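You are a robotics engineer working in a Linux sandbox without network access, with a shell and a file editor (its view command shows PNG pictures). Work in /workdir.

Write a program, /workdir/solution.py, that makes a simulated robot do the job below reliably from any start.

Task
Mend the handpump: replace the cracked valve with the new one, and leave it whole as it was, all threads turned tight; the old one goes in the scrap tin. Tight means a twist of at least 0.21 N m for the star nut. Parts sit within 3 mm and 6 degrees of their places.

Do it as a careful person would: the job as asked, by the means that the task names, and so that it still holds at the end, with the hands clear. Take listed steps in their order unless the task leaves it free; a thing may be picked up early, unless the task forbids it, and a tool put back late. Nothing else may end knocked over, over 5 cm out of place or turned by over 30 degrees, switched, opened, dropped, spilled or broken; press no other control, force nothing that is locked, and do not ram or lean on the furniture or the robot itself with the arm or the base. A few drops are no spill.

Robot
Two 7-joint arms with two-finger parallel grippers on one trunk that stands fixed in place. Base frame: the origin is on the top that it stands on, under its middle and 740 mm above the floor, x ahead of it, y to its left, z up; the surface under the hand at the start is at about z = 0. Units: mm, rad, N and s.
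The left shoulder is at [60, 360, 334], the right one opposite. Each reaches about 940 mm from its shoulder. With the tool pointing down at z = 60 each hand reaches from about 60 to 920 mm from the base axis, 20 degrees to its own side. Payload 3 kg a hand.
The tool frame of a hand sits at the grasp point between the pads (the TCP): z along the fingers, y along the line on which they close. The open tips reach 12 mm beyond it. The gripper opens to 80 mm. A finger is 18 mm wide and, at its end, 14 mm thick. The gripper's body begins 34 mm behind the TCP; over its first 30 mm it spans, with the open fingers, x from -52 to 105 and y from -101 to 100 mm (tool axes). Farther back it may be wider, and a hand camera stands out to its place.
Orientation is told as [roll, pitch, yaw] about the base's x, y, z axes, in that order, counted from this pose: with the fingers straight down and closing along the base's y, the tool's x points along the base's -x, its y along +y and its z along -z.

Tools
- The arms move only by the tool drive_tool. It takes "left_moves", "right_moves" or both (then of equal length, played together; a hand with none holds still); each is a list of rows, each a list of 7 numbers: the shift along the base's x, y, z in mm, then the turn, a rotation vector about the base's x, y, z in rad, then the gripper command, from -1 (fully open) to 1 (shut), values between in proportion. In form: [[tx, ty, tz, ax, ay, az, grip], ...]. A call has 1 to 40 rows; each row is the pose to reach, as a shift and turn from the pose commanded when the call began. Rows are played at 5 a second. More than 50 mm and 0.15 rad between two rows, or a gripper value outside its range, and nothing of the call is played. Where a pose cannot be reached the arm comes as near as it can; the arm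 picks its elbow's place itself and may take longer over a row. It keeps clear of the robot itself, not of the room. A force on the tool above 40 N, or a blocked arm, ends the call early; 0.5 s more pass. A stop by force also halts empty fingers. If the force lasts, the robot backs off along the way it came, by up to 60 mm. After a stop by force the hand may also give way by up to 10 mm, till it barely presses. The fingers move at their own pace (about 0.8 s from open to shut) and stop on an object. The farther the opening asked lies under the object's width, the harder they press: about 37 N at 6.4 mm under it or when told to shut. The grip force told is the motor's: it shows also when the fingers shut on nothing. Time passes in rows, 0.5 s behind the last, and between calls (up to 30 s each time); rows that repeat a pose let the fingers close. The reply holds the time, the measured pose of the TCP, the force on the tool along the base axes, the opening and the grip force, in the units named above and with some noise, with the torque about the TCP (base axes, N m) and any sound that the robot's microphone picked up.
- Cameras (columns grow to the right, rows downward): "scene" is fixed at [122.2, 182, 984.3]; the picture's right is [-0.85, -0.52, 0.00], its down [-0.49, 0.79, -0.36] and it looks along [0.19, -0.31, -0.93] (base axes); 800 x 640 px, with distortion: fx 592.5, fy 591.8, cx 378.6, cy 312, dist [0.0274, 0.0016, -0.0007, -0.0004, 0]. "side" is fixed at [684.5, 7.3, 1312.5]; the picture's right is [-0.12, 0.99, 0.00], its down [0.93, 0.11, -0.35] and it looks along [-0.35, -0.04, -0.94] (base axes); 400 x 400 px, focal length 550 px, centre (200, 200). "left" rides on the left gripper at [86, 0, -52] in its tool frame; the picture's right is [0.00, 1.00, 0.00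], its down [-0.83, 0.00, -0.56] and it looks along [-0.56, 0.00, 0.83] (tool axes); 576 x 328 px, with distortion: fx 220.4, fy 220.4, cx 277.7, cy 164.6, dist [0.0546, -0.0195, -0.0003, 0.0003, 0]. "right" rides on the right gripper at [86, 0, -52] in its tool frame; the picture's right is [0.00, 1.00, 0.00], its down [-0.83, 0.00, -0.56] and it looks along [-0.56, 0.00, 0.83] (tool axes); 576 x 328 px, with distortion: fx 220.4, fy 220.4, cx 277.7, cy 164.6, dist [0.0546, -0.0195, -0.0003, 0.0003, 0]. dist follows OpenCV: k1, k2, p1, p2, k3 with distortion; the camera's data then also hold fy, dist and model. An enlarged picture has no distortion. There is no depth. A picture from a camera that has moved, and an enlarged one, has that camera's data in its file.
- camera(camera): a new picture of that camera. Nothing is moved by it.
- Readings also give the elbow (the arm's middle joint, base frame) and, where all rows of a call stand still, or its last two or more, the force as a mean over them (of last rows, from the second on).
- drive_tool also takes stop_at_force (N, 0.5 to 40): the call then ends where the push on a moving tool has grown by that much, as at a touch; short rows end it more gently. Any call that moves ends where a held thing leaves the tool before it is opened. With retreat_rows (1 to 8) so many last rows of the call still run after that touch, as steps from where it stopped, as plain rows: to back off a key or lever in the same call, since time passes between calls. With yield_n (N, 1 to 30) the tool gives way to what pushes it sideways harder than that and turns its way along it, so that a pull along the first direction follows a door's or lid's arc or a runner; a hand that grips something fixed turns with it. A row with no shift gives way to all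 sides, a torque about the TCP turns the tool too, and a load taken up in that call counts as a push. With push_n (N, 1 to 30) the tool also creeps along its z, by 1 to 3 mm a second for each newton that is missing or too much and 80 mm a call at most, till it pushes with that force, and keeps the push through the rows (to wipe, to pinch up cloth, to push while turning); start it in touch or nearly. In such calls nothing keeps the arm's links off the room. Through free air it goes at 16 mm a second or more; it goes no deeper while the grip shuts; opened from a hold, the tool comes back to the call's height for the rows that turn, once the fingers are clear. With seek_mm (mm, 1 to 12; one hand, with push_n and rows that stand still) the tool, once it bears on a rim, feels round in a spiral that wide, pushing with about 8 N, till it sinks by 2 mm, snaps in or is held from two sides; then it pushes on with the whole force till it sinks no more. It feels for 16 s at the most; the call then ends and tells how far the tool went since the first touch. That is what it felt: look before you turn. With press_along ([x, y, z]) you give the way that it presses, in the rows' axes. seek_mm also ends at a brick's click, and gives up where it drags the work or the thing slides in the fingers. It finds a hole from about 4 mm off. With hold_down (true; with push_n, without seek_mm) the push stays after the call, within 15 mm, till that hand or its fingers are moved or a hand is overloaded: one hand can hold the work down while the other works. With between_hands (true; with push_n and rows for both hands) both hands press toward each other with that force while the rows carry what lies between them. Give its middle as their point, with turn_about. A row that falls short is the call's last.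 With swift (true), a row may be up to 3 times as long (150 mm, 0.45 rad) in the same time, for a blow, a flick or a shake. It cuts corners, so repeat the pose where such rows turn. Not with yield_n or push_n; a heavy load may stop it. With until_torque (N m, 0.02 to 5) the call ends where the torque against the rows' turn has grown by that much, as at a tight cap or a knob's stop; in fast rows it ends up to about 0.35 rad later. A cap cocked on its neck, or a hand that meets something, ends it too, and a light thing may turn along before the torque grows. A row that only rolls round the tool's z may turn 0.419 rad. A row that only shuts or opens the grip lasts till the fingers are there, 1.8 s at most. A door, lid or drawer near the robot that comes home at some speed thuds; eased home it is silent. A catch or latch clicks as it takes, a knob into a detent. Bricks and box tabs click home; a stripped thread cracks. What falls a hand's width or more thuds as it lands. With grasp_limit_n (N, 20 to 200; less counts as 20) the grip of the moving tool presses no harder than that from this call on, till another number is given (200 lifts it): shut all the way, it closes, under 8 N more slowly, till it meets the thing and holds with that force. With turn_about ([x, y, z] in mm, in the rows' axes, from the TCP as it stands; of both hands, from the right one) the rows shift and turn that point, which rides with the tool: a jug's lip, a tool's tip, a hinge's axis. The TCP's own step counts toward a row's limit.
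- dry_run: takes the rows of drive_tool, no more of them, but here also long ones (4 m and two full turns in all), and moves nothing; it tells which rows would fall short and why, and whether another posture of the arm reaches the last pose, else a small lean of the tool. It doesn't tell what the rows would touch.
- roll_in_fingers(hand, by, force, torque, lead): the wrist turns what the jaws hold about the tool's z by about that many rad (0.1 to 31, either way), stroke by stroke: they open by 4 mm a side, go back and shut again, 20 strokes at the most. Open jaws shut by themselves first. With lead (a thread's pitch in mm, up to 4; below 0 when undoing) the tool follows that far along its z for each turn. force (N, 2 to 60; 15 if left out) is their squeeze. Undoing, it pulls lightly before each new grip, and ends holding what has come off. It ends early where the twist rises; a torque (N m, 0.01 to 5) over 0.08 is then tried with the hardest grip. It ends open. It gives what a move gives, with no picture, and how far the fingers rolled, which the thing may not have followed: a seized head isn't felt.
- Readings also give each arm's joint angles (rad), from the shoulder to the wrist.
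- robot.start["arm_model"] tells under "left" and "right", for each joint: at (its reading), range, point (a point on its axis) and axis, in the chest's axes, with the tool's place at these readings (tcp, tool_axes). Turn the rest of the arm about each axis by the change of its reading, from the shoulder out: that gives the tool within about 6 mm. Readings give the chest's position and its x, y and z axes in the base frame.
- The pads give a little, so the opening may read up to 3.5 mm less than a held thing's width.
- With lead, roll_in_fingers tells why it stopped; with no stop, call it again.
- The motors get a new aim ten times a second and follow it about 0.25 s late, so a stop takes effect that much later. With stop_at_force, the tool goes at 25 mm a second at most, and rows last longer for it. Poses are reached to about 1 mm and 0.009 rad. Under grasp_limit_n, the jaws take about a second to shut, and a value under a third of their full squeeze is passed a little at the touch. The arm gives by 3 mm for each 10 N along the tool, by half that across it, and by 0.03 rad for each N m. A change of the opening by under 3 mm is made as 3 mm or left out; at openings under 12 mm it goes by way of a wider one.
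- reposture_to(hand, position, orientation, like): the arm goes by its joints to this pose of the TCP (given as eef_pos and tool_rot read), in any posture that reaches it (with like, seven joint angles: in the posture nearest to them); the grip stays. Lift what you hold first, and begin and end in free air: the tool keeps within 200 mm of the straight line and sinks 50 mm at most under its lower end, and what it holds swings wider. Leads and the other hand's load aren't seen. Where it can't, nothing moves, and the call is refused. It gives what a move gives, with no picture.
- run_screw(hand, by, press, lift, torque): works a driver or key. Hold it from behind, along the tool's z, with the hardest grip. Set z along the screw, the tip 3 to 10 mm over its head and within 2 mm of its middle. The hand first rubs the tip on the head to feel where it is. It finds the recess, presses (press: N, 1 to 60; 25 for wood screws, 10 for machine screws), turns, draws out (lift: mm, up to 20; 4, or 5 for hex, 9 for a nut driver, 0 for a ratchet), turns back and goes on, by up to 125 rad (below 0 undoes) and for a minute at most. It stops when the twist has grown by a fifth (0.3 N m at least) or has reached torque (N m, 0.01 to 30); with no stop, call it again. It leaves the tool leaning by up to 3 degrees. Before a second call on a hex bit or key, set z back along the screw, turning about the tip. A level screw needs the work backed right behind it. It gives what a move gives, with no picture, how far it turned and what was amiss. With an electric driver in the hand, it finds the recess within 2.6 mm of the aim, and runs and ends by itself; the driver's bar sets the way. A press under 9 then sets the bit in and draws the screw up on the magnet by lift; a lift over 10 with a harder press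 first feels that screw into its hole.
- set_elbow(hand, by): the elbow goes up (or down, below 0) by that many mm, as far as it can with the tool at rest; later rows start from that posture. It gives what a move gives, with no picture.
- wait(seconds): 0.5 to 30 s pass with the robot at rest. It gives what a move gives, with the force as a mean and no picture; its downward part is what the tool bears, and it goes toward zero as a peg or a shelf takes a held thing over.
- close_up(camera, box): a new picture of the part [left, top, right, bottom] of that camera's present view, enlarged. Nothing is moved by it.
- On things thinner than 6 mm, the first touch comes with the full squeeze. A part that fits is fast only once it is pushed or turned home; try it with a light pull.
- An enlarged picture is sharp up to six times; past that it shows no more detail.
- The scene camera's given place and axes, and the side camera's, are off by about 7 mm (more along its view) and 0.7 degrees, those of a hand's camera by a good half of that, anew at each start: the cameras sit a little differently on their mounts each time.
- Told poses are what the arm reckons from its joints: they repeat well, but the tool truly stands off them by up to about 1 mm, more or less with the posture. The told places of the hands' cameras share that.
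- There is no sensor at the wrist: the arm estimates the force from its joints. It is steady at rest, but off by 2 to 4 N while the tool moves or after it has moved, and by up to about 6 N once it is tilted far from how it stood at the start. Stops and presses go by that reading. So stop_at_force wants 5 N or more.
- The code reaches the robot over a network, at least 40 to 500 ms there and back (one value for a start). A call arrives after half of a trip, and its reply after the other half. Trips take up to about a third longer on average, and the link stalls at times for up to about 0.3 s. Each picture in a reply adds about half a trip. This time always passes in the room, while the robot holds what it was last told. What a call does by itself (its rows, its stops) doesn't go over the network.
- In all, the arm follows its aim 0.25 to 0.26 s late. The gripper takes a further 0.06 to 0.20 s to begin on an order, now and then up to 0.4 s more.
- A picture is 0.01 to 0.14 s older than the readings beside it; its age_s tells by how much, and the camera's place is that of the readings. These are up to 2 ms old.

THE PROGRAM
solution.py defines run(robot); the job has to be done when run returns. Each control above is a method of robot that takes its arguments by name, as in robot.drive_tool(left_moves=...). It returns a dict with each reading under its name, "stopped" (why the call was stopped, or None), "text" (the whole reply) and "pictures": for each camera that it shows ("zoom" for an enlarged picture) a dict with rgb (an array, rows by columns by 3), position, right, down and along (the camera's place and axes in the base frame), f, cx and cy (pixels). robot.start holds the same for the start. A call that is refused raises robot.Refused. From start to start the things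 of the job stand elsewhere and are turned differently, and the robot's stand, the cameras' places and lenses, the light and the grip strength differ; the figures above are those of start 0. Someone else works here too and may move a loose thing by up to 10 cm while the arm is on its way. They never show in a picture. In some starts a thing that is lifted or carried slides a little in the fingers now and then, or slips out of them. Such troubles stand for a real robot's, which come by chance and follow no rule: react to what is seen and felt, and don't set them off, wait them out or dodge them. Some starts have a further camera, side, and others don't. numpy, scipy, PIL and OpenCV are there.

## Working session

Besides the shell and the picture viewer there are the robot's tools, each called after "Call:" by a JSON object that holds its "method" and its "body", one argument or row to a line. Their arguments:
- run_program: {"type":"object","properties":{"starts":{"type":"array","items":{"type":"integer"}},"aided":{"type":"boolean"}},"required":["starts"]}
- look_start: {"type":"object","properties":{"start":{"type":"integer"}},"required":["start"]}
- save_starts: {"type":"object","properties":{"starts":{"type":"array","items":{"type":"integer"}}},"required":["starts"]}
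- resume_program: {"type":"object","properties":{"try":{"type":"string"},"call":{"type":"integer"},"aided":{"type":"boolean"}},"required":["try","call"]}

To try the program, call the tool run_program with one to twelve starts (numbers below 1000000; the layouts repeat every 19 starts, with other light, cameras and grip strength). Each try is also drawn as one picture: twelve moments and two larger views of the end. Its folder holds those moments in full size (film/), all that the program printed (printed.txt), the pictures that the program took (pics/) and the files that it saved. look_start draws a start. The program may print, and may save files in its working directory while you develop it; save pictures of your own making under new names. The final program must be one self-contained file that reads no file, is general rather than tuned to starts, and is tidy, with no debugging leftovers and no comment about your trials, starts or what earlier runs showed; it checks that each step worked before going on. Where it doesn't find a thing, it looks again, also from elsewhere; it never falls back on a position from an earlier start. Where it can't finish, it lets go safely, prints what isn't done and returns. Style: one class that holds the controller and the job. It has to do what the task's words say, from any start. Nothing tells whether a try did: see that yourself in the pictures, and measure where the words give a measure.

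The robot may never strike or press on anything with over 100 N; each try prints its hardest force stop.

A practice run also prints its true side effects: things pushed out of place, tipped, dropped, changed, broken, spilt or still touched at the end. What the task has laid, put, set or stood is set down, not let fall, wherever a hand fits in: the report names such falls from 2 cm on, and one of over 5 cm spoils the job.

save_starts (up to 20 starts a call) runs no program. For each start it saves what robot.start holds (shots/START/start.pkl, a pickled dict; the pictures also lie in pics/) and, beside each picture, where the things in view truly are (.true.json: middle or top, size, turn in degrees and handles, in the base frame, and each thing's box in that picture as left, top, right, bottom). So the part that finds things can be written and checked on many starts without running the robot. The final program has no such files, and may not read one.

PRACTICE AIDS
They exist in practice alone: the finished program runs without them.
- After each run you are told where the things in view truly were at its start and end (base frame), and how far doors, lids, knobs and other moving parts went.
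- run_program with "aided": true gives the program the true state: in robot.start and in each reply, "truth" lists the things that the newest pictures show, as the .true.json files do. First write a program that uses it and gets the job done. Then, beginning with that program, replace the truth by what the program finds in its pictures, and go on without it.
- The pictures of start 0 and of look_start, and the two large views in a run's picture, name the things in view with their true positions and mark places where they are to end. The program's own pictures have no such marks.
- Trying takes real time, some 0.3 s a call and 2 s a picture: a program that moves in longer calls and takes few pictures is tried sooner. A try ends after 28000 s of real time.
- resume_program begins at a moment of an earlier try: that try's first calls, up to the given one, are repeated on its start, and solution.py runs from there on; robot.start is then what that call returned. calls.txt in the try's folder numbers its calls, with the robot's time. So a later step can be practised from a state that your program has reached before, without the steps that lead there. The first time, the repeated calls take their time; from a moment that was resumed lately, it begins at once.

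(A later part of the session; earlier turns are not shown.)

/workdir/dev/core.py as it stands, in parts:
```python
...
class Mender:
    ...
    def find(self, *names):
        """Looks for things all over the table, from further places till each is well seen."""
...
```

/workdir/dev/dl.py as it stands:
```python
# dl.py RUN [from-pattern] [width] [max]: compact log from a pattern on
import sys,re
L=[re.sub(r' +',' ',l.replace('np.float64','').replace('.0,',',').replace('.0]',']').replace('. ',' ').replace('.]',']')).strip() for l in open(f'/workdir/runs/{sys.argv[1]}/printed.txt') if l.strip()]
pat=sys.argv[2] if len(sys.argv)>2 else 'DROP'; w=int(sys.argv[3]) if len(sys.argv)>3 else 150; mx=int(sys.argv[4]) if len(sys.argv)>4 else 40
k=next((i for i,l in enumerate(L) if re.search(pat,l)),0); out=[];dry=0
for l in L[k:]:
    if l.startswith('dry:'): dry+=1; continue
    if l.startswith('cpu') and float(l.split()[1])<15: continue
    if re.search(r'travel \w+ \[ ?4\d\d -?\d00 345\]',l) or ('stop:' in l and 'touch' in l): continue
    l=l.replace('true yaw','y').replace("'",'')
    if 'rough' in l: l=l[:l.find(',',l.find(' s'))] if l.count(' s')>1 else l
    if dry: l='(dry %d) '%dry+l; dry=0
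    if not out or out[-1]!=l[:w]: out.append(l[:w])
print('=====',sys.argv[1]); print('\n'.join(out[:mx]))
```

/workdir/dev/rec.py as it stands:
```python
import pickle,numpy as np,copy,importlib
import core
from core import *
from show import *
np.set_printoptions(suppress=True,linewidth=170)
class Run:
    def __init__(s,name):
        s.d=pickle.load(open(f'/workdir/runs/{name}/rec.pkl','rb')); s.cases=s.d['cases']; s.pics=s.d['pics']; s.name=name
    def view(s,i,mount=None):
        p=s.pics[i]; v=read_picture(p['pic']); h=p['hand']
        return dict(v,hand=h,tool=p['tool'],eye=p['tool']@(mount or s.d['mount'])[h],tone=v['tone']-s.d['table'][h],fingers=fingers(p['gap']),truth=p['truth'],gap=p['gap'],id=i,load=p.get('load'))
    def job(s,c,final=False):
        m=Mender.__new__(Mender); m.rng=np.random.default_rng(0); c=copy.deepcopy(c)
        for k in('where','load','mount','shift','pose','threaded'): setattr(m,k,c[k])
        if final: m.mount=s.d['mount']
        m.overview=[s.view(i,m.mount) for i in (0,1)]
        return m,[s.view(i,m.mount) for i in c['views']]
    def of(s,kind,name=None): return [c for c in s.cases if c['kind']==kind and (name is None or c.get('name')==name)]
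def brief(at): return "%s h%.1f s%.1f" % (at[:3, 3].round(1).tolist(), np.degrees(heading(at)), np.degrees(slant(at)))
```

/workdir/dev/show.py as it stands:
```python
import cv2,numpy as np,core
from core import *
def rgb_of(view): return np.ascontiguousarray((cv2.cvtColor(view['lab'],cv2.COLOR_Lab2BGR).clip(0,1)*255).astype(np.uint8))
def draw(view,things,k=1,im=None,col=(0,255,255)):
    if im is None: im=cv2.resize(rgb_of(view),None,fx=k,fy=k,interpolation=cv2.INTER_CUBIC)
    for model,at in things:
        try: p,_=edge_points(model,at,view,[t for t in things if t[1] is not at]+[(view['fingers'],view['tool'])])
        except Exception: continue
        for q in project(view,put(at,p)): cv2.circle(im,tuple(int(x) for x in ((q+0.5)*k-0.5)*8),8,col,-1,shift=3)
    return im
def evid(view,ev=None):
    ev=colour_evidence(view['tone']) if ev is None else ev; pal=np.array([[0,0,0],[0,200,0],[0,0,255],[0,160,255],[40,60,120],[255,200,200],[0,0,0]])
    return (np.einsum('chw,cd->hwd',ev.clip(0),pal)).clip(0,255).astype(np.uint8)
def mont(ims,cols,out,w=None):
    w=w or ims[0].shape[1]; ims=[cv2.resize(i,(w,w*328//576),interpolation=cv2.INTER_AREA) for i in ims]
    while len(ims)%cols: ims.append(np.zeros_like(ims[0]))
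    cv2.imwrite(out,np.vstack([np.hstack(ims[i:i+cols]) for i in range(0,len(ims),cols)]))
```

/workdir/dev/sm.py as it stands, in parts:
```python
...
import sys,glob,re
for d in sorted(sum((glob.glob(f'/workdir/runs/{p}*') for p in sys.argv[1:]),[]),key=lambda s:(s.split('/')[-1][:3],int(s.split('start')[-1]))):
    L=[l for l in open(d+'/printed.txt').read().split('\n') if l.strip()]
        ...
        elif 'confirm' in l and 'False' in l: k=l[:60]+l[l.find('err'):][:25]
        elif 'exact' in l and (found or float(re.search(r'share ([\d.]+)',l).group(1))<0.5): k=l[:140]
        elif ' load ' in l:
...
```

```bash
cd /workdir/dev; cat > ds.py <<'E'
# ds.py RUNPREFIX: story of each drop test
import sys,glob,re,os
for d in sorted(sum((glob.glob(f'/workdir/runs/{p}*') for p in sys.argv[1:]),[]),key=lambda s:int(s.split('start')[-1])):
    out=[];seen=False
    for l in open(d+'/printed.txt'):
        l=re.sub(r' +',' ',l.strip().replace('np.float64','')); n=re.search(r'#(\d+)',l); n='#'+n.group(1) if n else ''; k=None
        if 'DROP' in l: k='\n  %s DROP %s:'%(n,l.split('DROP ')[1].split(' [')[0])
        elif 'PUSH' in l: k='PUSH'
        elif ' exact ' in l and seen:
            sh=float(re.search(r'share ([\d.]+)',l).group(1)); e=re.search(r'err \[([^\]]*)\]',l); e=max(abs(float(x)) for x in e.group(1).split(',')) if e else -1
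            if sh>0.45 or 0<=e<15: k='(s%d/%s %.2f e%d)'%(float(re.search(r' s([\d.]+)',l).group(1)),l.split('tilt ')[-1][:3].strip() if 'tilt' in l else '?',sh,e)
        elif re.search('Trouble|Stopped|Error|While clearing',l) and 'dropped' not in l: k=n+l[l.find('Trouble')+9 if 'Trouble' in l else 0:].replace('the ','')[:32]+';'
        elif 'confirm' in l and 'False' in l: k=n+' unconf;'
        elif 'Done:' in l and seen and 'undoing' not in l: k='OK'+l[l.rfind('('):].replace(' calls','')
        elif ' load ' in l and not re.search(r' s[0-4]\.\d ',l): k='L%d'%float(re.search(r' s([\d.]+)',l).group(1))
        elif ' stop: ' in l and 'touch' not in l and 'it sank' not in l: k=n+' '+l.split('): ')[-1][:50].replace('the force on the tool passed its ','').split('|')[0]
        if 'Done: finding' in l: seen=True
        if k and (not out or out[-1]!=k): out.append(k)
    W=int(os.environ.get('W',300)); print('==',d.split('/')[-1],'\n'.join(p if len(p)<W else p[:W-60]+' … '+p[-55:] for p in ' '.join(out).split('\n')))
E
W=260 python3 ds.py 025
```

```text
== 025_start2002 
  #87 DROP right nut right: (s0/0 0.76 e0) OK(32) #189 the held thing left the tool; the commanded p  left nut has left fingers.; (s177/? 0.96 e-1) (s177/? 0.78 e-1) (s178/? 0.93 e-1) (s179/? 0.91 e-1) L178 L117 L132 L82 OK(107) OK(21) 
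  #328 DROP old valve left: (s5/? 0.86 e-1) (s4/? 0.87 e-1) OK(60) 
  #389 DROP flip new valve right: (s0/? 0.82 e-1) jaws did not shut on new valve.; (s0/? 0.93 e-1) jaws did not shut on new valve.; (s0/? 0.93 e-1) jaws did not shut on new valve.; (s0/? 0.94 e-1) jaw … t shut on new valve.; Stopped: seating new valve: new ;
== 025_start2003 
  #84 DROP right nut right: (s0/180 0.85 e8) (s16/180 0.60 e45) (s179/180 0.86 e2) PUSH no hand could take right nut whe; (s178/180 0.91 e5) (s95/180 0.62 e41) (s179/180 0.90 e0) PUSH no hand could ta … 0) (s179/180 0.92 e1) Stopped: laying right nut aside:;
== 025_start2004 
  #87 DROP right nut right: (s84/90 0.76 e5) (s101/90 0.52 e13) (s92/90 0.91 e3) PUSH no hand could take right nut whe; (s158/90 0.73 e5) PUSH no hand could take right nut whe; (s158/90 0.72 e5) PUSH  … whe; (s88/90 0.76 e6) Stopped: laying right nut aside:;
== 025_start2006 
  #87 DROP right nut right: (s0/0 0.78 e1) #106 the arm was blocked (hand on something outsi  hand met something on its way do; (s0/0 0.82 e2) #121 the arm was blocked (hand on something outsid  hand  … ay do; (s0/0 0.83 e2) Stopped: laying right nut aside:;
== 025_start2007 
  #84 DROP right nut right: (s176/180 0.90 e4) (s178/180 0.94 e0) (s178/180 0.91 e0) L179 L109 L90 L27 OK(89) 
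  #240 DROP flip left nut left: (s179/? 0.84 e-1) (s179/? 0.90 e-1) (s179/? 0.87 e-1) L178 L117 PUSH no hand could take left nut wher; (s179/? 0.92 e-1) (s174/? 0.81 e-1) L178 L113 OK(122) #379 unconf … 3 #415 unconf; (s8/9 0.79 e1) (s8/9 0.81 e1) L8 OK(91) 
  #463 DROP old valve left: (s10/11 0.76 e1) L11 OK(45) 
  #514 DROP flip new valve left: (s0/0 0.86 e0) 
  #549 DROP new valve left: (s0/0 0.95 e1) L12 L9 OK(155) OK(23) #677 unconf; (s179/180 0.94 e1) L178 
  #696 DROP right nut left: (s178/180 0.95 e0) (s179/180 0.89 e0) L178 L116 PUSH no hand could take right nut whe; (s178/180 0.91 e0) (s176/0 0.71 e9) (s130/180 0.65 e4) (s179/180 0.92 e0) jaws did no … 3) #1045 limit at 40  -0.14 0.01 | 0.13 0.06 | 0.08 0.;
== 025_start2008 
  #93 DROP right nut right: (s179/? 0.91 e-1) (s140/? 0.65 e-1) (s179/? 0.90 e-1) L179 #128 the arm was blocked (hand on something outsi  left hand was stopped on its way; L127 L116 #140 unconf; (s177 … ing right nut aside:; While clearing away: there is no;
== 025_start2009 
  #87 DROP right nut right: (s0/0 0.94 e0) OK(32) 
  #186 DROP flip left nut left: (s179/? 0.88 e-1) #234 the arm was blocked (forearm on something ou  hand met something on its way do; (s178/? 0.87 e-1) L179 L117 #289 the arm was blocked (hand on som … o; (s179/180 0.90 e0) Stopped: laying left nut aside: ;
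== 025_start2014 
  #84 DROP right nut right: (s178/180 0.93 e0) (s81/180 0.59 e31) (s178/180 0.94 e0) L178 L117 PUSH no hand could take right nut whe; (s178/180 0.66 e1) (s163/180 0.51 e15) (s178/180 0.55 e0) (s64/180 … 18 unconf; (s175/? 0.91 e-1) L176 L103 L90 L27 OK(193) 
  #344 DROP flip left nut left: (s0/0 0.98 e1) OK(13) OK(23) 
  #391 DROP old valve left: (s14/13 0.81 e1) L13 OK(46) 
  #438 DROP flip new valve right: (s0/0 0.64 e2) (s0/0 0.73 e0) jaws did not shut on new valve.; (s0/0 0.91 e1) jaws did not shut on new valve.; (s0/0 0.91 e0) jaws did not shut on new valve.; (s0/0 0 … lve.; (s0/0 0.91 e1) Stopped: seating new valve: new ; 
  #719 DROP new valve right:
== 025_start2015 
  #89 DROP right nut right: (s0/0 0.81 e1) #108 the arm was blocked (hand on something outsi  hand met something on its way do; (s0/0 0.84 e1) #123 the arm was blocked (hand on something outsid  hand  … ay do; (s0/0 0.84 e1) Stopped: laying right nut aside:;
== 025_start2017 
  #88 DROP right nut right: (s0/? 0.86 e-1) hand met something on its way do; (s178/? 0.93 e-1) (s69/? 0.53 e-1) (s178/? 0.91 e-1) L179 L116 #155 unconf; (s178/? 0.94 e-1) (s178/? 0.92 e-1) (s179/? 0.88 e-1) L179 L116 L5 OK(139) 
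  #294 DROP flip left nut left: (s179/? 0.79 e-1) (s11/? 0.67 e-1) (s179/? 0.87 e-1) L178 L116 OK(81) OK(21) 
  #406 DROP old valve right: (s0/? 0.82 e-1) OK(45) 
  #451 DROP flip new valve right: (s0/? 0.94 e-1) 
  #473 DROP new valve left: (s0/? 0.76 e-1) OK(66) OK(22) L7 
  #539 DROP right nut right: (s179/? 0.84 e-1) (s179/? 0.79 e-1) (s0/? 0.78 e-1) OK(54) OK(55) 
  #649 DROP left nut left: (s162/14 0.77 e2) (s88/14 0.48 e41) (s14/14 0.80 e1) PUSH no hand could take left nut wher; (s0/0 0.81 e3) (s0/0 0.83 e2) PUSH no hand could take left nut wher; (s33/0 0.36  … rm was blocked; the commanded pose is n  OK(622) OK(65)
== 025_start2019 
  #87 DROP right nut right: (s0/0 0.97 e0) OK(34) 
  #186 DROP flip left nut left: (s0/0 0.95 e1) OK(11) OK(21) 
  #226 DROP old valve left: (s0/0 0.82 e1) OK(21) 
  #251 DROP flip new valve right: (s0/0 0.93 e0) 
  #285 DROP new valve left: (s0/2 0.92 e0) OK(80) OK(21) 
  #350 DROP right nut right: (s0/0 0.87 e0) OK(63) OK(55) 
  #468 DROP left nut left: (s0/0 0.85 e0) OK(52) OK(101)
== 025_start2020 
  #87 DROP right nut right: (s0/0 0.99 e0) OK(34) 
  #186 DROP flip left nut left: (s179/180 0.97 e3) (s0/0 0.95 e3) (s178/180 0.96 e1) L177 L116 #232 unconf; (s173/? 0.82 e-1) (s0/? 0.94 e-1) (s173/? 0.85 e-1) (s179/? 0.94 e-1) L179 L116 L132 L89 #30 … 174 Stopped: laying left nut aside: ; L117 #443 unconf;
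```

```bash
cd /workdir/dev; python3 dl.py 025_start2014 'DROP flip new' 140 22; python3 dl.py 025_start2006 'DROP' 190 11;  python3 dl.py 025_start2015 'DROP' 190 11; grep -B6 "limit at 94" ../runs/025_start2007/printed.txt | cut -c1-170
```

```text
===== 025_start2014
#438 t973 DROP flip new valve right [ 350 -400 80]
Trouble: dropped.
#445 t982 rough new valve [[334.6, -426.3, 13.2] h38.5 s22.8
#447 t982 exact new valve 2 [328.9, -438.2, 2.8] h118.9 s0.0 share 0.64 err [0.9, 0.8, 2.3] y -98.0 tilt 0
#449 t982 exact new valve 2 [105.4, -623, 51.9] h78.0 s112.6 share 0.17 err [-225, -174.6, 36.9] y -98.0 tilt 0
#450 t982 travel right [ 380 -300 345] [90 0 0] via [[389, -332, 94]]
#452 t995 travel left [380 300 345] [-90 0 0] via [[440, 500, 345]]
#455 t998 rough new valve [[332.1, -433.4, 7] h28.1 s12.4
#456 t998 exact new valve 3 [328.3, -439.2, 0] h44.7 s0.0 share 0.73 err [0.3, -0.2, -0.5] y -98.0 tilt 0
#459 t1008 travel right [ 328 -439 130] [30 0 0] via [[381, -300, 345]]
#462 t1012 confirm new valve True [327.7, -439.7, 0] h44.7 s0.0 [0.94, 0.94] err [-0.3, -0.7, -0.5] y -98.0 tilt 0
#464 t1013 confirm new valve True [327.8, -439.7, 0] h44.7 s0.0 [0.95, 0.95] err [-0.2, -0.7, -0.5] y -98.0 tilt 0
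Trouble: the jaws did not shut on the new valve.
#472 t1023 rough new valve [[326.6, -439.9, 3.7] h7.6 s6.6
#474 t1023 exact new valve 2 [327.9, -440.1, 0] h-101.5 s0.0 share 0.91 err [-0.1, -1.1, -0.5] y -98.0 tilt 0
#475 t1023 travel right [ 328 -440 130] [34 0 0] via [[328, -439, 249]]
#478 t1032 confirm new valve True [327.6, -439.9, 0] h-101.5 s0.0 [0.94, 0.94] err [-0.4, -0.9, -0.5] y -98.0 tilt 0
#480 t1033 confirm new valve True [327.7, -439.9, 0] h-101.5 s0.0 [0.93, 0.93] err [-0.3, -0.9, -0.5] y -98.0 tilt 0
Trouble: the jaws did not shut on the new valve.
#488 t1043 rough new valve [[327.1, -438.8, 2.8] h13.2 s5.0
#490 t1043 exact new valve 2 [327.7, -439.9, 0] h150.8 s0.0 share 0.91 err [-0.3, -0.9, -0.5] y -98.0 tilt 0
#491 t1043 travel right [ 328 -440 130] [31 0 0] via [[327, -440, 233]]
===== 025_start2006
#87 t205 DROP right nut right [381 -86 97] to [ 391 -262 41]
Trouble: dropped.
#95 t215 rough right nut [[381.7, -71.4, 17] h179.7 s176.0
#97 t215 exact right nut 1 [382.5, -73.9, -0] h3.0 s0.0 share 0.78 err [-1.5, 0.1, 0] y -105.0 tilt 0
#100 t226 travel left [382 -74 128] [-42 0 0] via [[440, 500, 345], [440, 500, 345], [382, -74, 345]]
#103 t232 confirm right nut True [384.2, -71.7, 0] h3.0 s0.0 [0.92, 0.92] err [0.2, 2.3, 0] y -105.0 tilt 0
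#105 t234 confirm right nut True [384.2, -71.9, 0] h3.0 s0.0 [0.87, 0.87] err [0.2, 2.1, 0] y -105.0 tilt 0
#106 t237 left stop: stopped in row 10 (left hand): the arm was blocked (hand on something outsi | F [1.5, -2.4, 1.3] | []
Trouble: the hand met something on its way down to the right nut.
#112 t243 rough right nut [[382.2, -70.8, 18.2] h-170.3 s170.3
#114 t243 exact right nut 2 [384.6, -72, -0] h-118.3 s0.0 share 0.82 err [0.6, 2, 0] y -105.0 tilt 0
===== 025_start2015
#89 t222 DROP right nut right [297 -85 101] to [ 411 -342 41]
Trouble: dropped.
#97 t233 rough right nut [[277.8, -70.8, 18.2] h-167.3 s170.4
#99 t233 exact right nut 1 [278.8, -71.5, -0] h-16.6 s0.0 share 0.81 err [-1.2, -0.5, 0] y -65.0 tilt 0
#102 t244 travel left [279 -71 128] [-62 0 0] via [[440, 500, 345], [440, 500, 345], [279, -71, 345]]
#105 t252 confirm right nut True [280.7, -69.6, 0] h-16.6 s0.0 [0.91, 0.91] err [0.7, 1.4, 0] y -65.0 tilt 0
#107 t254 confirm right nut True [280.5, -69.4, 0] h-16.6 s0.0 [0.86, 0.86] err [0.5, 1.6, 0] y -65.0 tilt 0
#108 t257 left stop: stopped in row 10 (left hand): the arm was blocked (hand on something outsi | F [0.5, -1.3, 0] | []
Trouble: the hand met something on its way down to the right nut.
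#114 t264 rough right nut [[281.2, -74, 4.1] h-71.6 s28.9
#116 t264 exact right nut 2 [281, -70.2, -0] h-2.7 s0.0 share 0.84 err [1, 0.8, 0] y -65.0 tilt 0
left_mean force: [1.72, 1.04, -0.52]
left_wrist_torque: [-0.11, 0.01, -0.11]
left_finger_gap: 44.6
left_finger_force: 0.1
left_joint angles: [-0.787, -0.487, 0.398, 2.491, 0.197,
FREE FREE    #826 t1937 right stop: stopped in row 9 (right hand): the force on the tool passed its limit at 40 | F [-2.5, -0.1, 1.4] | []
   #830 t1944 right stop: stopped in row 6 (right hand): the force on the tool passed its limit at 94 | F [-0.6, 0.5, 1.2] | []
```

```bash
cd /workdir/dev; python3 dl.py 025_start2007 '#8(0[3-9]|1[0-9])' 150 24 | grep -v "^left_"; cat > v3.py <<'E'
from rec import *
import sys
ims=[]
for run,calls in (('025_start2014',(464,466,470,473)),('025_start2006',(105,108))):
    r=Run(run)
    for call in calls:
        i=min(range(len(r.pics)),key=lambda i:abs(r.pics[i]['call']-call)); v=r.view(i); print(run,r.pics[i]['call'],v['hand'],v['gap']); ims.append(rgb_of(v))
mont(ims,3,'/tmp/m.png',400)
E
python3 v3.py; sed -n 464,470p ../runs/025_start2014/calls.txt
```

```text
===== 025_start2007
#804 t1888 confirm right nut True [401.3, 344.4, 0] h7.1 s0.0 [0.69, 0.7]
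#806 t1890 confirm right nut True [401.3, 344.3, 0] h7.1 s0.0 [0.64, 0.64]
#810 t1898 load right nut [401.5, 344.1, 43.2] h7.0 s0.3 moved [-0.5 0.2 -1.3] [0.56, 0.56, 0.56, 0.56, 0.56, 0.57] err [3.5, -3.9, -0.8] y 103.0 tilt
#811 t1898 travel right [380 -24 116] [136 25 0] via [[403, 342, 61], [403, 342, 240], [380, -24, 240]]
#813 t1906 load right nut [377.4, -21.6, 97.7] h16.0 s2.3 moved [-0.4 0.4 0.5] [0.52, 0.53, 0.63, 0.52, 0.62, 0.48] err [3.6, -3.8, -0.3] y 112.0 tilt
#815 t1908 load right nut [378.5, -22.1, 97.8] h16.0 s0.5 moved [-0 -0 0] [0.61, 0.6, 0.61, 0.52] err [3.5, -3.2, -0.2] y 112.0 tilt 178
#818 t1914 touch_down high 5.5 [-1.3, -0.4, 1.2]
#819 t1922 right stop: stopped in row 2 (right hand): it sank and bears again, or is held from two | F [-2, 0.9, -0.5] | []
#819 t1922 feel_in high -8.4 [ 3.7 -3.2] time: 1921.5
FREE FREE #826 t1937 right stop: stopped in row 9 (right hand): the force on the tool passed its limit at 40 | F [-2.5, -0.1, 1.4] | []
#830 t1944 right stop: stopped in row 6 (right hand): the force on the tool passed its limit at 94 | F [-0.6, 0.5, 1.2] | []
fast Done: starting the right nut (163 calls)
0.03 0.02 | 0.13 0.07 | -0.03 -0.01 | -0.01 0.01 | 0.10 0.03 | 0.11 0.00 | -0.07 0.16 | 0.09 0.11 | -0.05 -0.06 | -0.16 -0.15 | -0.00 -0.02 | -0.09 -0
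-0.14 0.01 | 0.13 0.06 | 0.08 0.04 | 0.03 0.00 | -0.03 0.00 | -0.01 0.01 | 0.08 0.08 | 0.11 0.12 | 0.08 0.09 | 0.13 0.12 | 0.04 0.06 | -0.04 -0.06 | 0
#1163 t2540 travel right [378 -24 121] [91 25 0] via []
LOOSEN right
025_start2014 464 right 43.9
025_start2014 464 right 43.9
025_start2014 471 right 44.9
025_start2014 473 right 44.9
025_start2006 105 left 52.9
025_start2006 105 left 52.9
464 1013.4 s close_up
465 1014.5 s drive_tool
466 1016.0 s drive_tool
467 1017.8 s drive_tool
468 1019.5 s drive_tool
469 1021.2 s drive_tool
470 1023.0 s drive_tool
```

View /tmp/m.png

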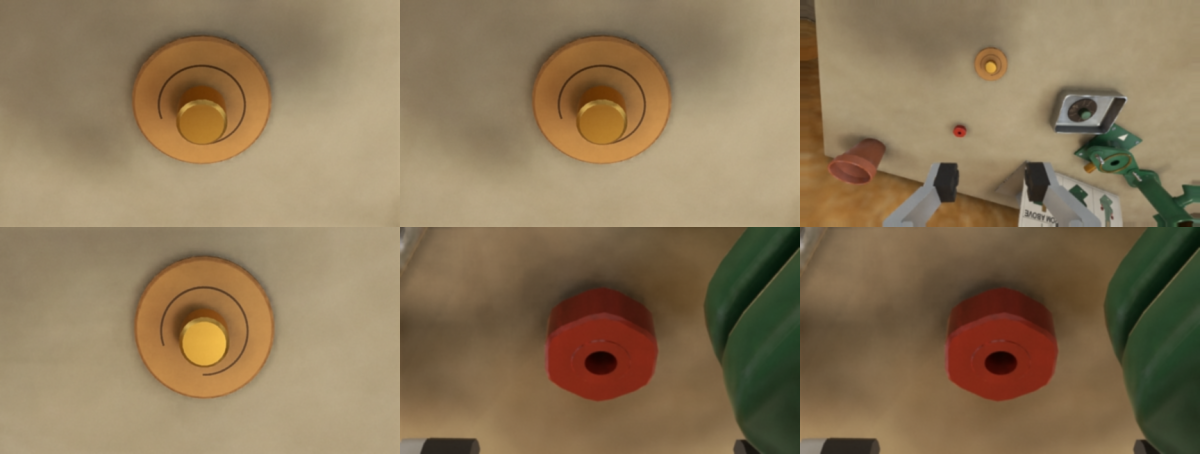

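```bash
cd /workdir/dev && ls && wc -l core.py tail.py && sed -n 1,420p core.py
```

```text
c1.py
c2.py
c3.py
cal.py
core.py
core_019.py
core_021.py
core_023.py
data.py
dims.json
dl.py
ds.py
e1.py
e2.py
e3.py
e4.py
e5.py
e6.py
fake.py
geo.py
lg.sh
lib.py
meas.py
mk.sh
mont.py
mounts.pkl
pr.sh
rec.pkl
rec.py
recm.py
s_base.py
s_drop.py
s_probe.py
s_reach.py
s_small.py
s_survey.py
show.py
sm.py
t1.py
t10.py
t11.py
t12.py
t13.py
t14.py
t15.py
t16.py
t17.py
t18.py
t19.py
t2.py
t20.py
t21.py
t22.py
t3.py
t4.py
t5.py
t6.py
t7.py
t8.py
t9.py
tail.py
v1.py
v2.py
v3.py
 1454 core.py
  152 tail.py
 1606 total
"""Mends the handpump: nuts and barrel off, valves swapped, barrel and nuts back on.

Each thing is a set of convex solids. The hand cameras find it by its colours and then by its
edges, and the same solids keep the hands clear of it. A thing's place is a 4 x 4 frame with its
origin in the middle of its foot. A hand's pose is [x, y, z, yaw, tilt, roll]: yaw and roll give the
line on which the jaws close, and a positive tilt about it leans the wrist toward the hand's camera.
"""
import heapq
import itertools

import cv2
import numpy as np
from scipy.spatial import ConvexHull
from scipy.spatial.transform import Rotation

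rad = np.radians
SIDE = {"right": -1, "left": 1}
DOWN = np.diag([-1.0, 1.0, -1.0])
UP = np.eye(6)[2]
PAD = np.array([0.0, 0.0, 5.5])     # the point of the pads that is put on a part's axis
CAMERA = np.array([[0, -0.8269, -0.5624, 86.4], [1, 0, 0, 0], [0, -0.5624, 0.8269, -52], [0, 0, 0, 1]])  # in the tool
IN_REACH = "every row is in reach"
FAR = 60.0                          # distances are not measured beyond this
GREEN, RED, ORANGE, BROWN, GREY, BORE = range(1, 7)
WORKSPACE = (330, 0, 70), (400, 580, 90)    # its middle and half its size
LOOKOUTS = (380, 300, 90), (330, 210, 40), (420, 400, 20), (420, 230, 130)
STANDBYS = (440, 500, 60), (480, 460, 30), (500, 400, 45)

STUD_Y = 72.0                       # the pump's measures, in the frame of its base
SEAT_Z, BARREL_Z, NUT_Z = 50.0, 54.0, 64.0
THREAD, PITCH = 7.7, 1.25           # a nut's travel from tight to free, and per turn
TIN_FLOOR = 4.0
NUT_TILT = rad(25)                  # keeps the hand off the barrel
STROKE = rad(45)
STROKES = int(THREAD / PITCH * 2 * np.pi / STROKE)
TIGHT = 0.21                        # N m
TWIST_ERROR = 0.19                  # N m, the most by which a reading is off


# ---------------------------------------------------------------- geometry

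def turn(yaw, tilt=0.0, roll=0.0):
    (c, ct, cr), (s, st, sr) = np.cos([yaw, tilt, roll]), np.sin([yaw, tilt, roll])
    return np.array([[c, -s * cr, s * sr], [s, c * cr, -c * sr], [0, sr, cr]]) @ [[ct, 0, -st], [0, 1, 0], [st, 0, ct]]


def frame(point, rot=np.eye(3)):
    at = np.eye(4)
    at[:3, :3], at[:3, 3] = rot, point[:3]
    return at


def put(at, points):
    return np.asarray(points, float) @ at[:3, :3].T + at[:3, 3]


def nudge(at, step, pivot):
    """The frame shifted by step[:3] and turned about the pivot by step[3:]."""
    rot = cv2.Rodrigues(np.array(step[3:], float))[0]
    return frame(pivot + step[:3] + rot @ (at[:3, 3] - pivot), rot @ at[:3, :3])


def spun(at, angle):
    return at @ frame(np.zeros(3), turn(angle))


def wrap(angle):
    return (angle + np.pi) % (2 * np.pi) - np.pi


def heading(at):
    return np.arctan2(at[1, 0], at[0, 0])


def slant(at):
    return np.arccos(np.clip(at[2, 2], -1, 1))


def tool_frame(pose):
    return frame(pose, turn(*pose[3:]) @ DOWN)


def backed(pose, length):
    """The pose drawn back along the fingers."""
    return pose + [*length * turn(*pose[3:])[:, 2], 0, 0, 0]


def pad_pose(point, yaw, tilt, roll=0.0):
    return backed(np.array([*point, yaw, tilt, roll]), PAD[2])


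def high_pose(hand, ahead, aside, yaw):
    return np.array([ahead, aside * SIDE[hand], 345, -SIDE[hand] * rad(yaw), 0, 0])


def trace(poses, step, swing):
    """Poses along the straight legs between the given ones, without the first."""
    path = []
    for a, b in zip(poses, poses[1:]):
        n = int(max(np.linalg.norm(b[:3] - a[:3]) / step, (np.hypot(*(b - a)[3:5]) + abs(b[5] - a[5])) / swing)) + 1
        path += [a + (b - a) * k / n for k in range(1, n + 1)]
    return path


def detours(start, goal):
    """Ways between two poses, short and low ones first: straight, over the top, or round by the table's middle."""
    top, ways = max(start[2], goal[2]), [[goal]]
    for z in [(start[2] + goal[2]) / 2 - 1, top] + [z for z in (90, 130, 180, 240, 300, 360) if z > top + 20]:
        a, b = start + UP * (z - start[2]), goal + UP * (z - goal[2])
        vias = [np.array([x, *via[1:]]) for x in (270, 360) for via in ((a + b) / 2, (a + 5 * b) / 6, a)]
        if z < top:
            ways += [[via, goal] for via in vias]
        else:
            ways += [[a + (b - a) * share, goal] for share in (0.2, 0.4, 0.6, 0.8)]
            ways += [[a, b, goal]] + [[a, via, b, goal] for via in vias]
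    return sorted(ways, key=lambda way: np.linalg.norm(np.diff([start, *way], axis=0)[:, :3] * [1, 1, 1.5], axis=1).sum())


def cheapest(options, extra):
    """Gives (cost, ...) options by rising cost, adding an extra cost that is worked out only when it matters."""
    waiting = []
    for rank, (cost, *rest) in enumerate(sorted(options, key=lambda option: option[0]) + [(np.inf,)]):
        while waiting and waiting[0][0] <= cost:
            total, _, option = heapq.heappop(waiting)
            yield total, *option
        if cost == np.inf:
            return
        cost += extra(*rest)
        if cost < np.inf:
            heapq.heappush(waiting, (cost, rank, rest))


# ---------------------------------------------------------------- shapes

def ring(radius, z, x=0.0, y=0.0, n=24):
    a = np.arange(n) * 2 * np.pi / n
    return np.stack([x + radius * np.cos(a), y + radius * np.sin(a), np.full(n, float(z))], 1)


def hoop(radius, x, z, lean):
    return ring(radius, 0, n=12) @ turn(0, -rad(lean)).T + [x, 0, z]


def lens(wide, tip, z):
    return np.vstack([ring(wide, z), ring(tip, z, y=STUD_Y), ring(tip, z, y=-STUD_Y)])


def box(low, high):
    return np.array(list(itertools.product(*zip(low, high))), float)


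def solid(colour, *points):
    points = np.vstack(points)
    hull = ConvexHull(points)
    return {"colour": colour, "points": points[hull.vertices], "low": points.min(0), "high": points.max(0),
            "planes": np.unique(hull.equations.round(4), axis=0)}


def depth_outside(piece, points):
    return (points @ piece["planes"][:, :3].T + piece["planes"][:, 3]).max(1)


def shape(solids, marks=(), grips=(), tips=()):
    """marks: closed curves that show as edges; grips: (height on the axis, width); tips: slants at which it tips over."""
    points = np.vstack([piece["points"] for piece in solids])
    return {"solids": solids, "marks": list(marks), "grips": grips, "tips": tips, "points": points,
            "middle": (points.min(0) + points.max(0)) / 2, "size": np.ptp(points, axis=0).max() / 2}


def skin(model, step):
    """Points on the surface, about a step apart."""
    found = []
    for piece in model["solids"]:
        grid = np.array(list(itertools.product(*[np.linspace(a, b, int((b - a) / step) + 2)
                                                 for a, b in zip(piece["low"], piece["high"])])))
        found += [piece["points"], grid[np.abs(depth_outside(piece, grid) + step / 2) < step / 2 + 0.1]]
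    found = np.vstack(found)
    return found[np.unique((found / 5).round(), axis=0, return_index=True)[1]]


def joined(members):
    return shape([solid(p["colour"], p["points"] + shift) for model, shift in members for p in model["solids"]],
                 [mark + shift for model, shift in members for mark in model["marks"]])


def valve(disc, knob):
    return shape([solid(disc, ring(32, 0, n=36), ring(32, 3.2, n=36)),
                  solid(knob, ring(9.9, 3.2), ring(10.5, 19.5), ring(9.7, 21))],
                 [ring(9.7, 21)], [(14.5, 22), (17.5, 22), (1.6, 64)], (1.25, 2.8))


def fingers(gap):
    half = gap / 2
    pad = np.array([[9, half + y, z] for y, z in ((-0.3, -5.6), (9.3, -5.6), (9.3, 9.4), (-0.3, 9.4))])
    tip = box((-9, half - 0.3, -5.6), (9, half + 14.2, 9.4))
    stem = np.vstack([box((-10, half + 7, -7), (10, half + 17, -6.5)), box((-12, half + 8, -45), (12, half + 32, -26))])
    return shape([solid(0, p * [1, s, 1]) for p in (tip, stem) for s in (1, -1)], [pad, pad * [1, -1, 1]])


NUT = shape([solid(RED, ring(15.4, 3.8), ring(15.4, 14.7), ring(14.6, 16)), solid(RED, ring(8.5, 0), ring(8.5, 4.5))],
            [ring(14.6, 16), ring(4.3, 16), ring(4.3, 0)], [(12, 31), (3.5, 31)], (0.9, 2.05))
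BARREL = shape([solid(GREEN, lens(42.8, 16.7, 0), lens(43.4, 17.3, 1.6), lens(43.4, 17.3, 7), lens(42, 16, 10)),
                solid(GREEN, ring(28, 5, n=36), ring(28.3, 135, n=36)),
                solid(GREEN, hoop(10.8, -20, 92, 90), hoop(10.8, -57, 92, 90)),
                solid(GREEN, hoop(10.8, -57, 92, 90), hoop(10.8, -67, 86.7, 45), hoop(10.8, -75.3, 66, 0)),
                solid(GREEN, box((20, -9, 101), (45, 9, 135))),
                solid(BORE, ring(28.3, 135, n=36), ring(28.3, 135.1, n=36)), solid(BORE, ring(22.5, 0), ring(22.5, 0.1))],
               [ring(22.5, 135, n=36), ring(4.2, 10, y=STUD_Y), ring(4.2, 10, y=-STUD_Y)],
               [(106, 57), (121, 57), (127, 57), (68, 57), (54, 57), (38, 57)], (0.6,))
BARREL_RESTS = {0: [0], 28: range(0, 360, 60), 60: [-21, 21], 88: [-159, 159], 112: [-117, -58, 58, 117], 180: [0]}  # tilt: spins
BASE = shape([solid(GREEN, box((-74.5, -58.8, 0), (54.5, 58.8, 6.6))), solid(GREEN, ring(30, 3), ring(30, 42)),
              solid(GREEN, lens(43.2, 17, 40.6), lens(43.2, 17, 49.2)),
              solid(ORANGE, hoop(10.8, 25, 24, 90), hoop(10.8, 74, 24, 90)),
              *[solid(0, ring(4, 49, y=y, n=8), ring(3.5, 77, y=y, n=8)) for y in (STUD_Y, -STUD_Y)]],
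             [ring(37.1, 52.6, n=36)])
SHEET = box((0, -210, 0), (3, 210, 297)) @ turn(0, -rad(27)).T + [0, 0, 1.4]
SHAPES = {
    "left nut": NUT, "right nut": NUT, "barrel": BARREL, "base": BASE,
    "old valve": valve(BROWN, GREEN), "new valve": valve(ORANGE, ORANGE),
    "pump": joined([(BASE, [0, 0, 0]), (BARREL, [0, 0, BARREL_Z]), *[(NUT, [0, y, NUT_Z]) for y in (STUD_Y, -STUD_Y)]]),
    "tin": shape([solid(GREY, box(low, high)) for low, high in (
        ((-65, -50, 0), (65, 50, 2)), ((-65, -50, 0), (-62, 50, 30)), ((62, -50, 0), (65, 50, 30)),
        ((-65, -50, 0), (65, -47, 30)), ((-65, 47, 0), (65, 50, 30)))]),
    "leaflet": shape([solid(0, SHEET), solid(0, box((10, -160, 0), (193, 160, 1)), box((105, -160, 200), (110, 160, 201)))]),
    "robot": shape([solid(0, ring(52, 0), ring(52, 1000)), solid(0, box((-65, -30, 80), (85, 30, 135))),
                    *[solid(0, box((-94, y - 95, 0), (132, y + 95, 60))) for y in (-360, 360)],
                    *[solid(0, ring(72, 0, 60, y), ring(72, 420, 60, y)) for y in (-360, 360)]])}
LOOKS = dict(SHAPES, leaflet=shape([solid(GREY, SHEET)]),
             tin=shape([solid(GREY, [[0, 0, 0]], *[ring(8, 30, x, y) for x in (-56.5, 56.5) for y in (-41.5, 41.5)])]))
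LOOSE = ("barrel", "old valve", "new valve", "left nut", "right nut")
SKINS = {name: skin(SHAPES[name], 11) for name in LOOSE}
PALM = skin(shape([solid(0, box((-21, -102, -60), (21, 102, -34)), box((-32, -102, -100), (32, 102, -70))),
                   solid(0, box((-52, -18, -82), (-28, 18, -46))),
                   solid(0, box((72, -14, -86), (92, 14, -51)), box((92, -14, -86), (107, 14, -66))),
                   solid(0, box((-48, -128, -155), (15, -45, -108))),
                   solid(0, ring(46, -106), ring(54, -260))]), 17)
FINGER = np.vstack([box((-9, 0, z), (9, 14, z + 6)) for z in (-6, 6)] + [box((-10, 9, -34), (10, 28, -20)), [[0, 0, 12]]])


def finger_points(gap):
    one = FINGER + [0, gap / 2, 0]
    return np.vstack([one, one * [1, -1, 1]])


def jaw_sweep(width):
    """Points that fill the room through which the fingers come in and shut on a part of that width."""
    one = np.array(list(itertools.product((-9, 0, 9), width / 2 + np.linspace(3, 25, 4), np.linspace(-34, 12, 7))))
    return np.vstack([one, one * [1, -1, 1]])


def distance(points, things):
    """The least distance from the points to the (shape, frame) pairs."""
    least = FAR
    for model, at in things:
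        local = (points - at[:3, 3]) @ at[:3, :3]
        low, high = local.min(0) - least, local.max(0) + least
        for piece in model["solids"]:
            if (piece["low"] < high).all() and (piece["high"] > low).all():
                margin = max(least, 0)
                near = local[((local > piece["low"] - margin) & (local < piece["high"] + margin)).all(1)]
                least = min(least, depth_outside(piece, near).min(initial=FAR))
    return least


def middle(model, at):
    return put(at, model["middle"])


def lowest(model, at):
    return (model["points"] @ at[2, :3]).min() + at[2, 3]


def clear_gap(name, width):
    """The opening that lets go of a part."""
    return min(80, width + (23 if name == "barrel" else 12))


def upright_tilt(held):
    """The hand's tilt at which the held part is upright."""
    return np.arctan2(-held[0, 2], -held[2, 2])


def holding_pose(model, held, point, *angles):
    """The hand's pose that sets the held part down on the point."""
    at = tool_frame([0, 0, 0, *angles]) @ held
    foot = at[:2, 3] if slant(at) < 0.4 else middle(model, at)[:2]
    return np.array([*(point - np.array([*foot, lowest(model, at)])), *angles])


def gripped(pose, at, height):
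    """A part's frame in the tool once the jaws have centred and squared it."""
    held = np.linalg.inv(tool_frame(pose)) @ at
    point, axis = put(held, [0, 0, height]), held[:3, 2]
    return nudge(held, np.array([0, -point[1], 0, *np.cross(axis, axis * [1, 0, 1])]), point)


def jaw_lines(at):
    """(yaw, roll) of lines across a part's axis, among them its own y axis and the level one."""
    spins = np.arange(24) * np.pi / 12
    if slant(at) > 0:
        spins = np.append(spins + np.arctan2(-at[2, 1], at[2, 0]) % (np.pi / 12), [0, np.pi])
    lines = np.outer(np.sin(spins), at[:3, 0]) + np.outer(np.cos(spins), at[:3, 1])
    return [(np.arctan2(-x, y) + turns, np.arcsin(z)) for x, y, z in lines if abs(z) < 0.72
            for turns in (-2 * np.pi, 0, 2 * np.pi)]


# ---------------------------------------------------------------- pictures

def read_picture(picture):
    """A picture without its distortion, as Lab colours and as tone (log R/G, log B/G, log G)."""
    f, centre, rgb = picture["f"], np.array([picture["cx"], picture["cy"]]), picture["rgb"]
    if np.any(picture.get("dist", 0)):
        given, plain = (np.array([[f, 0, centre[0]], [0, fy, centre[1]], [0, 0, 1]]) for fy in (picture["fy"], f))
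        maps = cv2.initUndistortRectifyMap(given, np.array(picture["dist"], float), None, plain, rgb.shape[1::-1], cv2.CV_32FC1)
        rgb = cv2.remap(rgb, *maps, cv2.INTER_LINEAR, borderMode=cv2.BORDER_REPLICATE)
    rgb = rgb.astype(np.float32)
    red, green, blue = np.log(cv2.GaussianBlur(rgb, (0, 0), 0.8) + 4).transpose(2, 0, 1)
    return {"told": frame(picture["position"], np.array([picture[axis] for axis in ("right", "down", "along")], float).T),
            "f": f, "centre": centre, "tone": np.dstack([red - green, blue - green, green]),
            "lab": cv2.GaussianBlur(cv2.cvtColor(rgb / 255, cv2.COLOR_RGB2Lab), (0, 0), 0.8)}


def project(view, points):
    seen = (points - view["eye"][:3, 3]) @ view["eye"][:3, :3]
    return seen[..., :2] / np.maximum(seen[..., 2:], 8) * view["f"] + view["centre"]


def scale_at(view, point):
    """Pixels per mm."""
    return view["f"] / max(30, (point - view["eye"][:3, 3]) @ view["eye"][:3, 2])


def sample(image, pixels, outside=0):
    pixels = pixels.astype(np.float32)
    return cv2.remap(image, pixels[..., 0], pixels[..., 1], cv2.INTER_LINEAR, borderValue=(outside,) * 3)


def fill(image, pixels, value):
    cv2.fillConvexPoly(image, cv2.convexHull((pixels * 8).astype(np.int32)), value, shift=3)


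def colour_evidence(tone):
    """For each colour from -1 (surely not) to 1; tone is counted from the table's. Black may be the barrel's bore."""
    u, v, light = tone.transpose(2, 0, 1)
    red = (u + 0.6 * v - 0.3) / 0.08
    return np.clip([0 * u, np.maximum((-0.2 - u) / 0.06, np.minimum(0, (-2.2 - light) / 0.3)), red,
                    np.minimum((u - v - 0.38) / 0.1, -red),
                    np.min([(-0.8 - light) / 0.2, (u + 0.02) / 0.05, -red, (v + 0.3) / 0.1], 0),
                    np.minimum((v - u - 0.11) / 0.05, (u + 0.25) / 0.06), np.maximum(0, (-1.5 - light) / 0.3)], -1, 1)


def cover(view, points, size):
    """The pixels that a convex solid covers, also where it reaches behind the camera."""
    mask, depth = np.zeros(size[::-1], np.uint8), (points - view["eye"][:3, 3]) @ view["eye"][:3, 2] - 8
    front, back = depth > 0, depth <= 0
    if front.any():
        share = depth[front, None] / (depth[front, None] - depth[back])
        cuts = points[front, None] + (points[back] - points[front, None]) * share[..., None]
        fill(mask, project(view, np.vstack([points[front], cuts.reshape(-1, 3)])).clip(-4000, 4000), 1)
    return cv2.dilate(mask, np.ones((3, 3))) > 0


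def weigh(view, model, others, point=None):
    """A copy of the view with the evidence for a shape; a smaller one if the shape is known to be near a point.

    Things of the same colour give no evidence for it, and things in front of it little against it.
    """
    extent = 36 if point is None else scale_at(view, point) * model["size"]
    away = np.inf if point is None else np.linalg.norm(point - view["eye"][:3, 3])
    shrink = max(1, extent / 36)
    size = (round(view["tone"].shape[1] / shrink), round(view["tone"].shape[0] / shrink))
    small = dict(view, f=view["f"] / shrink, centre=(view["centre"] + 0.5) / shrink - 0.5)
    evidence = colour_evidence(cv2.resize(view["tone"], size, interpolation=cv2.INTER_AREA))
    for other, at in others:
        for piece in other["solids"]:
            mask = cover(small, put(at, piece["points"]), size)
            if depth_outside(piece, put(np.linalg.inv(at), view["eye"][None, :3, 3]))[0] < away - model["size"] / 2:
                evidence[:, mask] = np.maximum(evidence[:, mask], 0 if other is view["fingers"] else -0.2)
            for colour in [piece["colour"]] if 0 < piece["colour"] < BORE else range(GREEN, BORE):
                evidence[colour][mask] = np.minimum(evidence[colour][mask], 0.15)
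    if model is LOOKS["leaflet"]:
        evidence[GREY] = np.maximum(evidence[GREY], evidence[GREEN])
    return dict(small, evidence=evidence, area=(extent / shrink) ** 2)


def overlap(model, at, view):
    """The evidence inside a shape's outline less that just outside it; and how far that inside agrees (-1 to 1)."""
    pieces = [(put(at, piece["points"]), piece["colour"]) for piece in model["solids"] if piece["colour"]]
    pieces.sort(key=lambda p: -np.sum((p[0].mean(0) - view["eye"][:3, 3]) ** 2))
    pixels = [project(view, points) for points, _ in pieces]
    size, every = view["evidence"].shape[:0:-1], np.vstack(pixels)
    low, high = np.clip(every.min(0) - 5, 0, size).astype(int), np.clip(every.max(0) + 7, 0, size).astype(int)
    if (high <= low).any():
        return 0.0, 0.0
    label = np.zeros((high - low)[::-1], np.uint8)
    for outline, (_, colour) in zip(pixels, pieces):
        fill(label, outline - low, colour)
    window = view["evidence"][:, low[1]:high[1], low[0]:high[0]]
    inside = np.take_along_axis(window, label[None], 0)
    border = (cv2.dilate(label, np.ones((11, 11))) > 0) & (cv2.dilate(label, np.ones((5, 5))) == 0)
    total = float(inside.sum() - 2 * (window[model["solids"][0]["colour"]][border] - 0.15).clip(0).sum())
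    return total, total / (np.abs(inside).sum() + 10)


def peaks(model, views, height, count):
    """The places at that height where the views agree best on the shape's colours."""
    grid = np.mgrid[-40:660:5, -560:561:5, height:height + 1].reshape(3, 140, -1).transpose(1, 2, 0)
    colours = list({piece["colour"] for piece in model["solids"]} - {BORE})
    heat = sum(sample(view["evidence"][colours].max(0), project(view, grid)) for view in views)
    blur = model["size"] / 10
    heat = cv2.GaussianBlur(heat, (0, 0), blur) - cv2.GaussianBlur(heat, (0, 0), 2 * blur)
    top = (heat == cv2.dilate(heat, np.ones((9, 9)))) & (heat > 0.02)
    return list(grid[top][np.argsort(-heat[top])[:count]])


def attitudes(model, point, loose):
    """Frames of a shape with its middle at the point, in all the ways that it may stand, lean or lie."""
    headings = np.arange(18) * np.pi / 9
    if not loose:
        rots = [turn(yaw) for yaw in headings]
```

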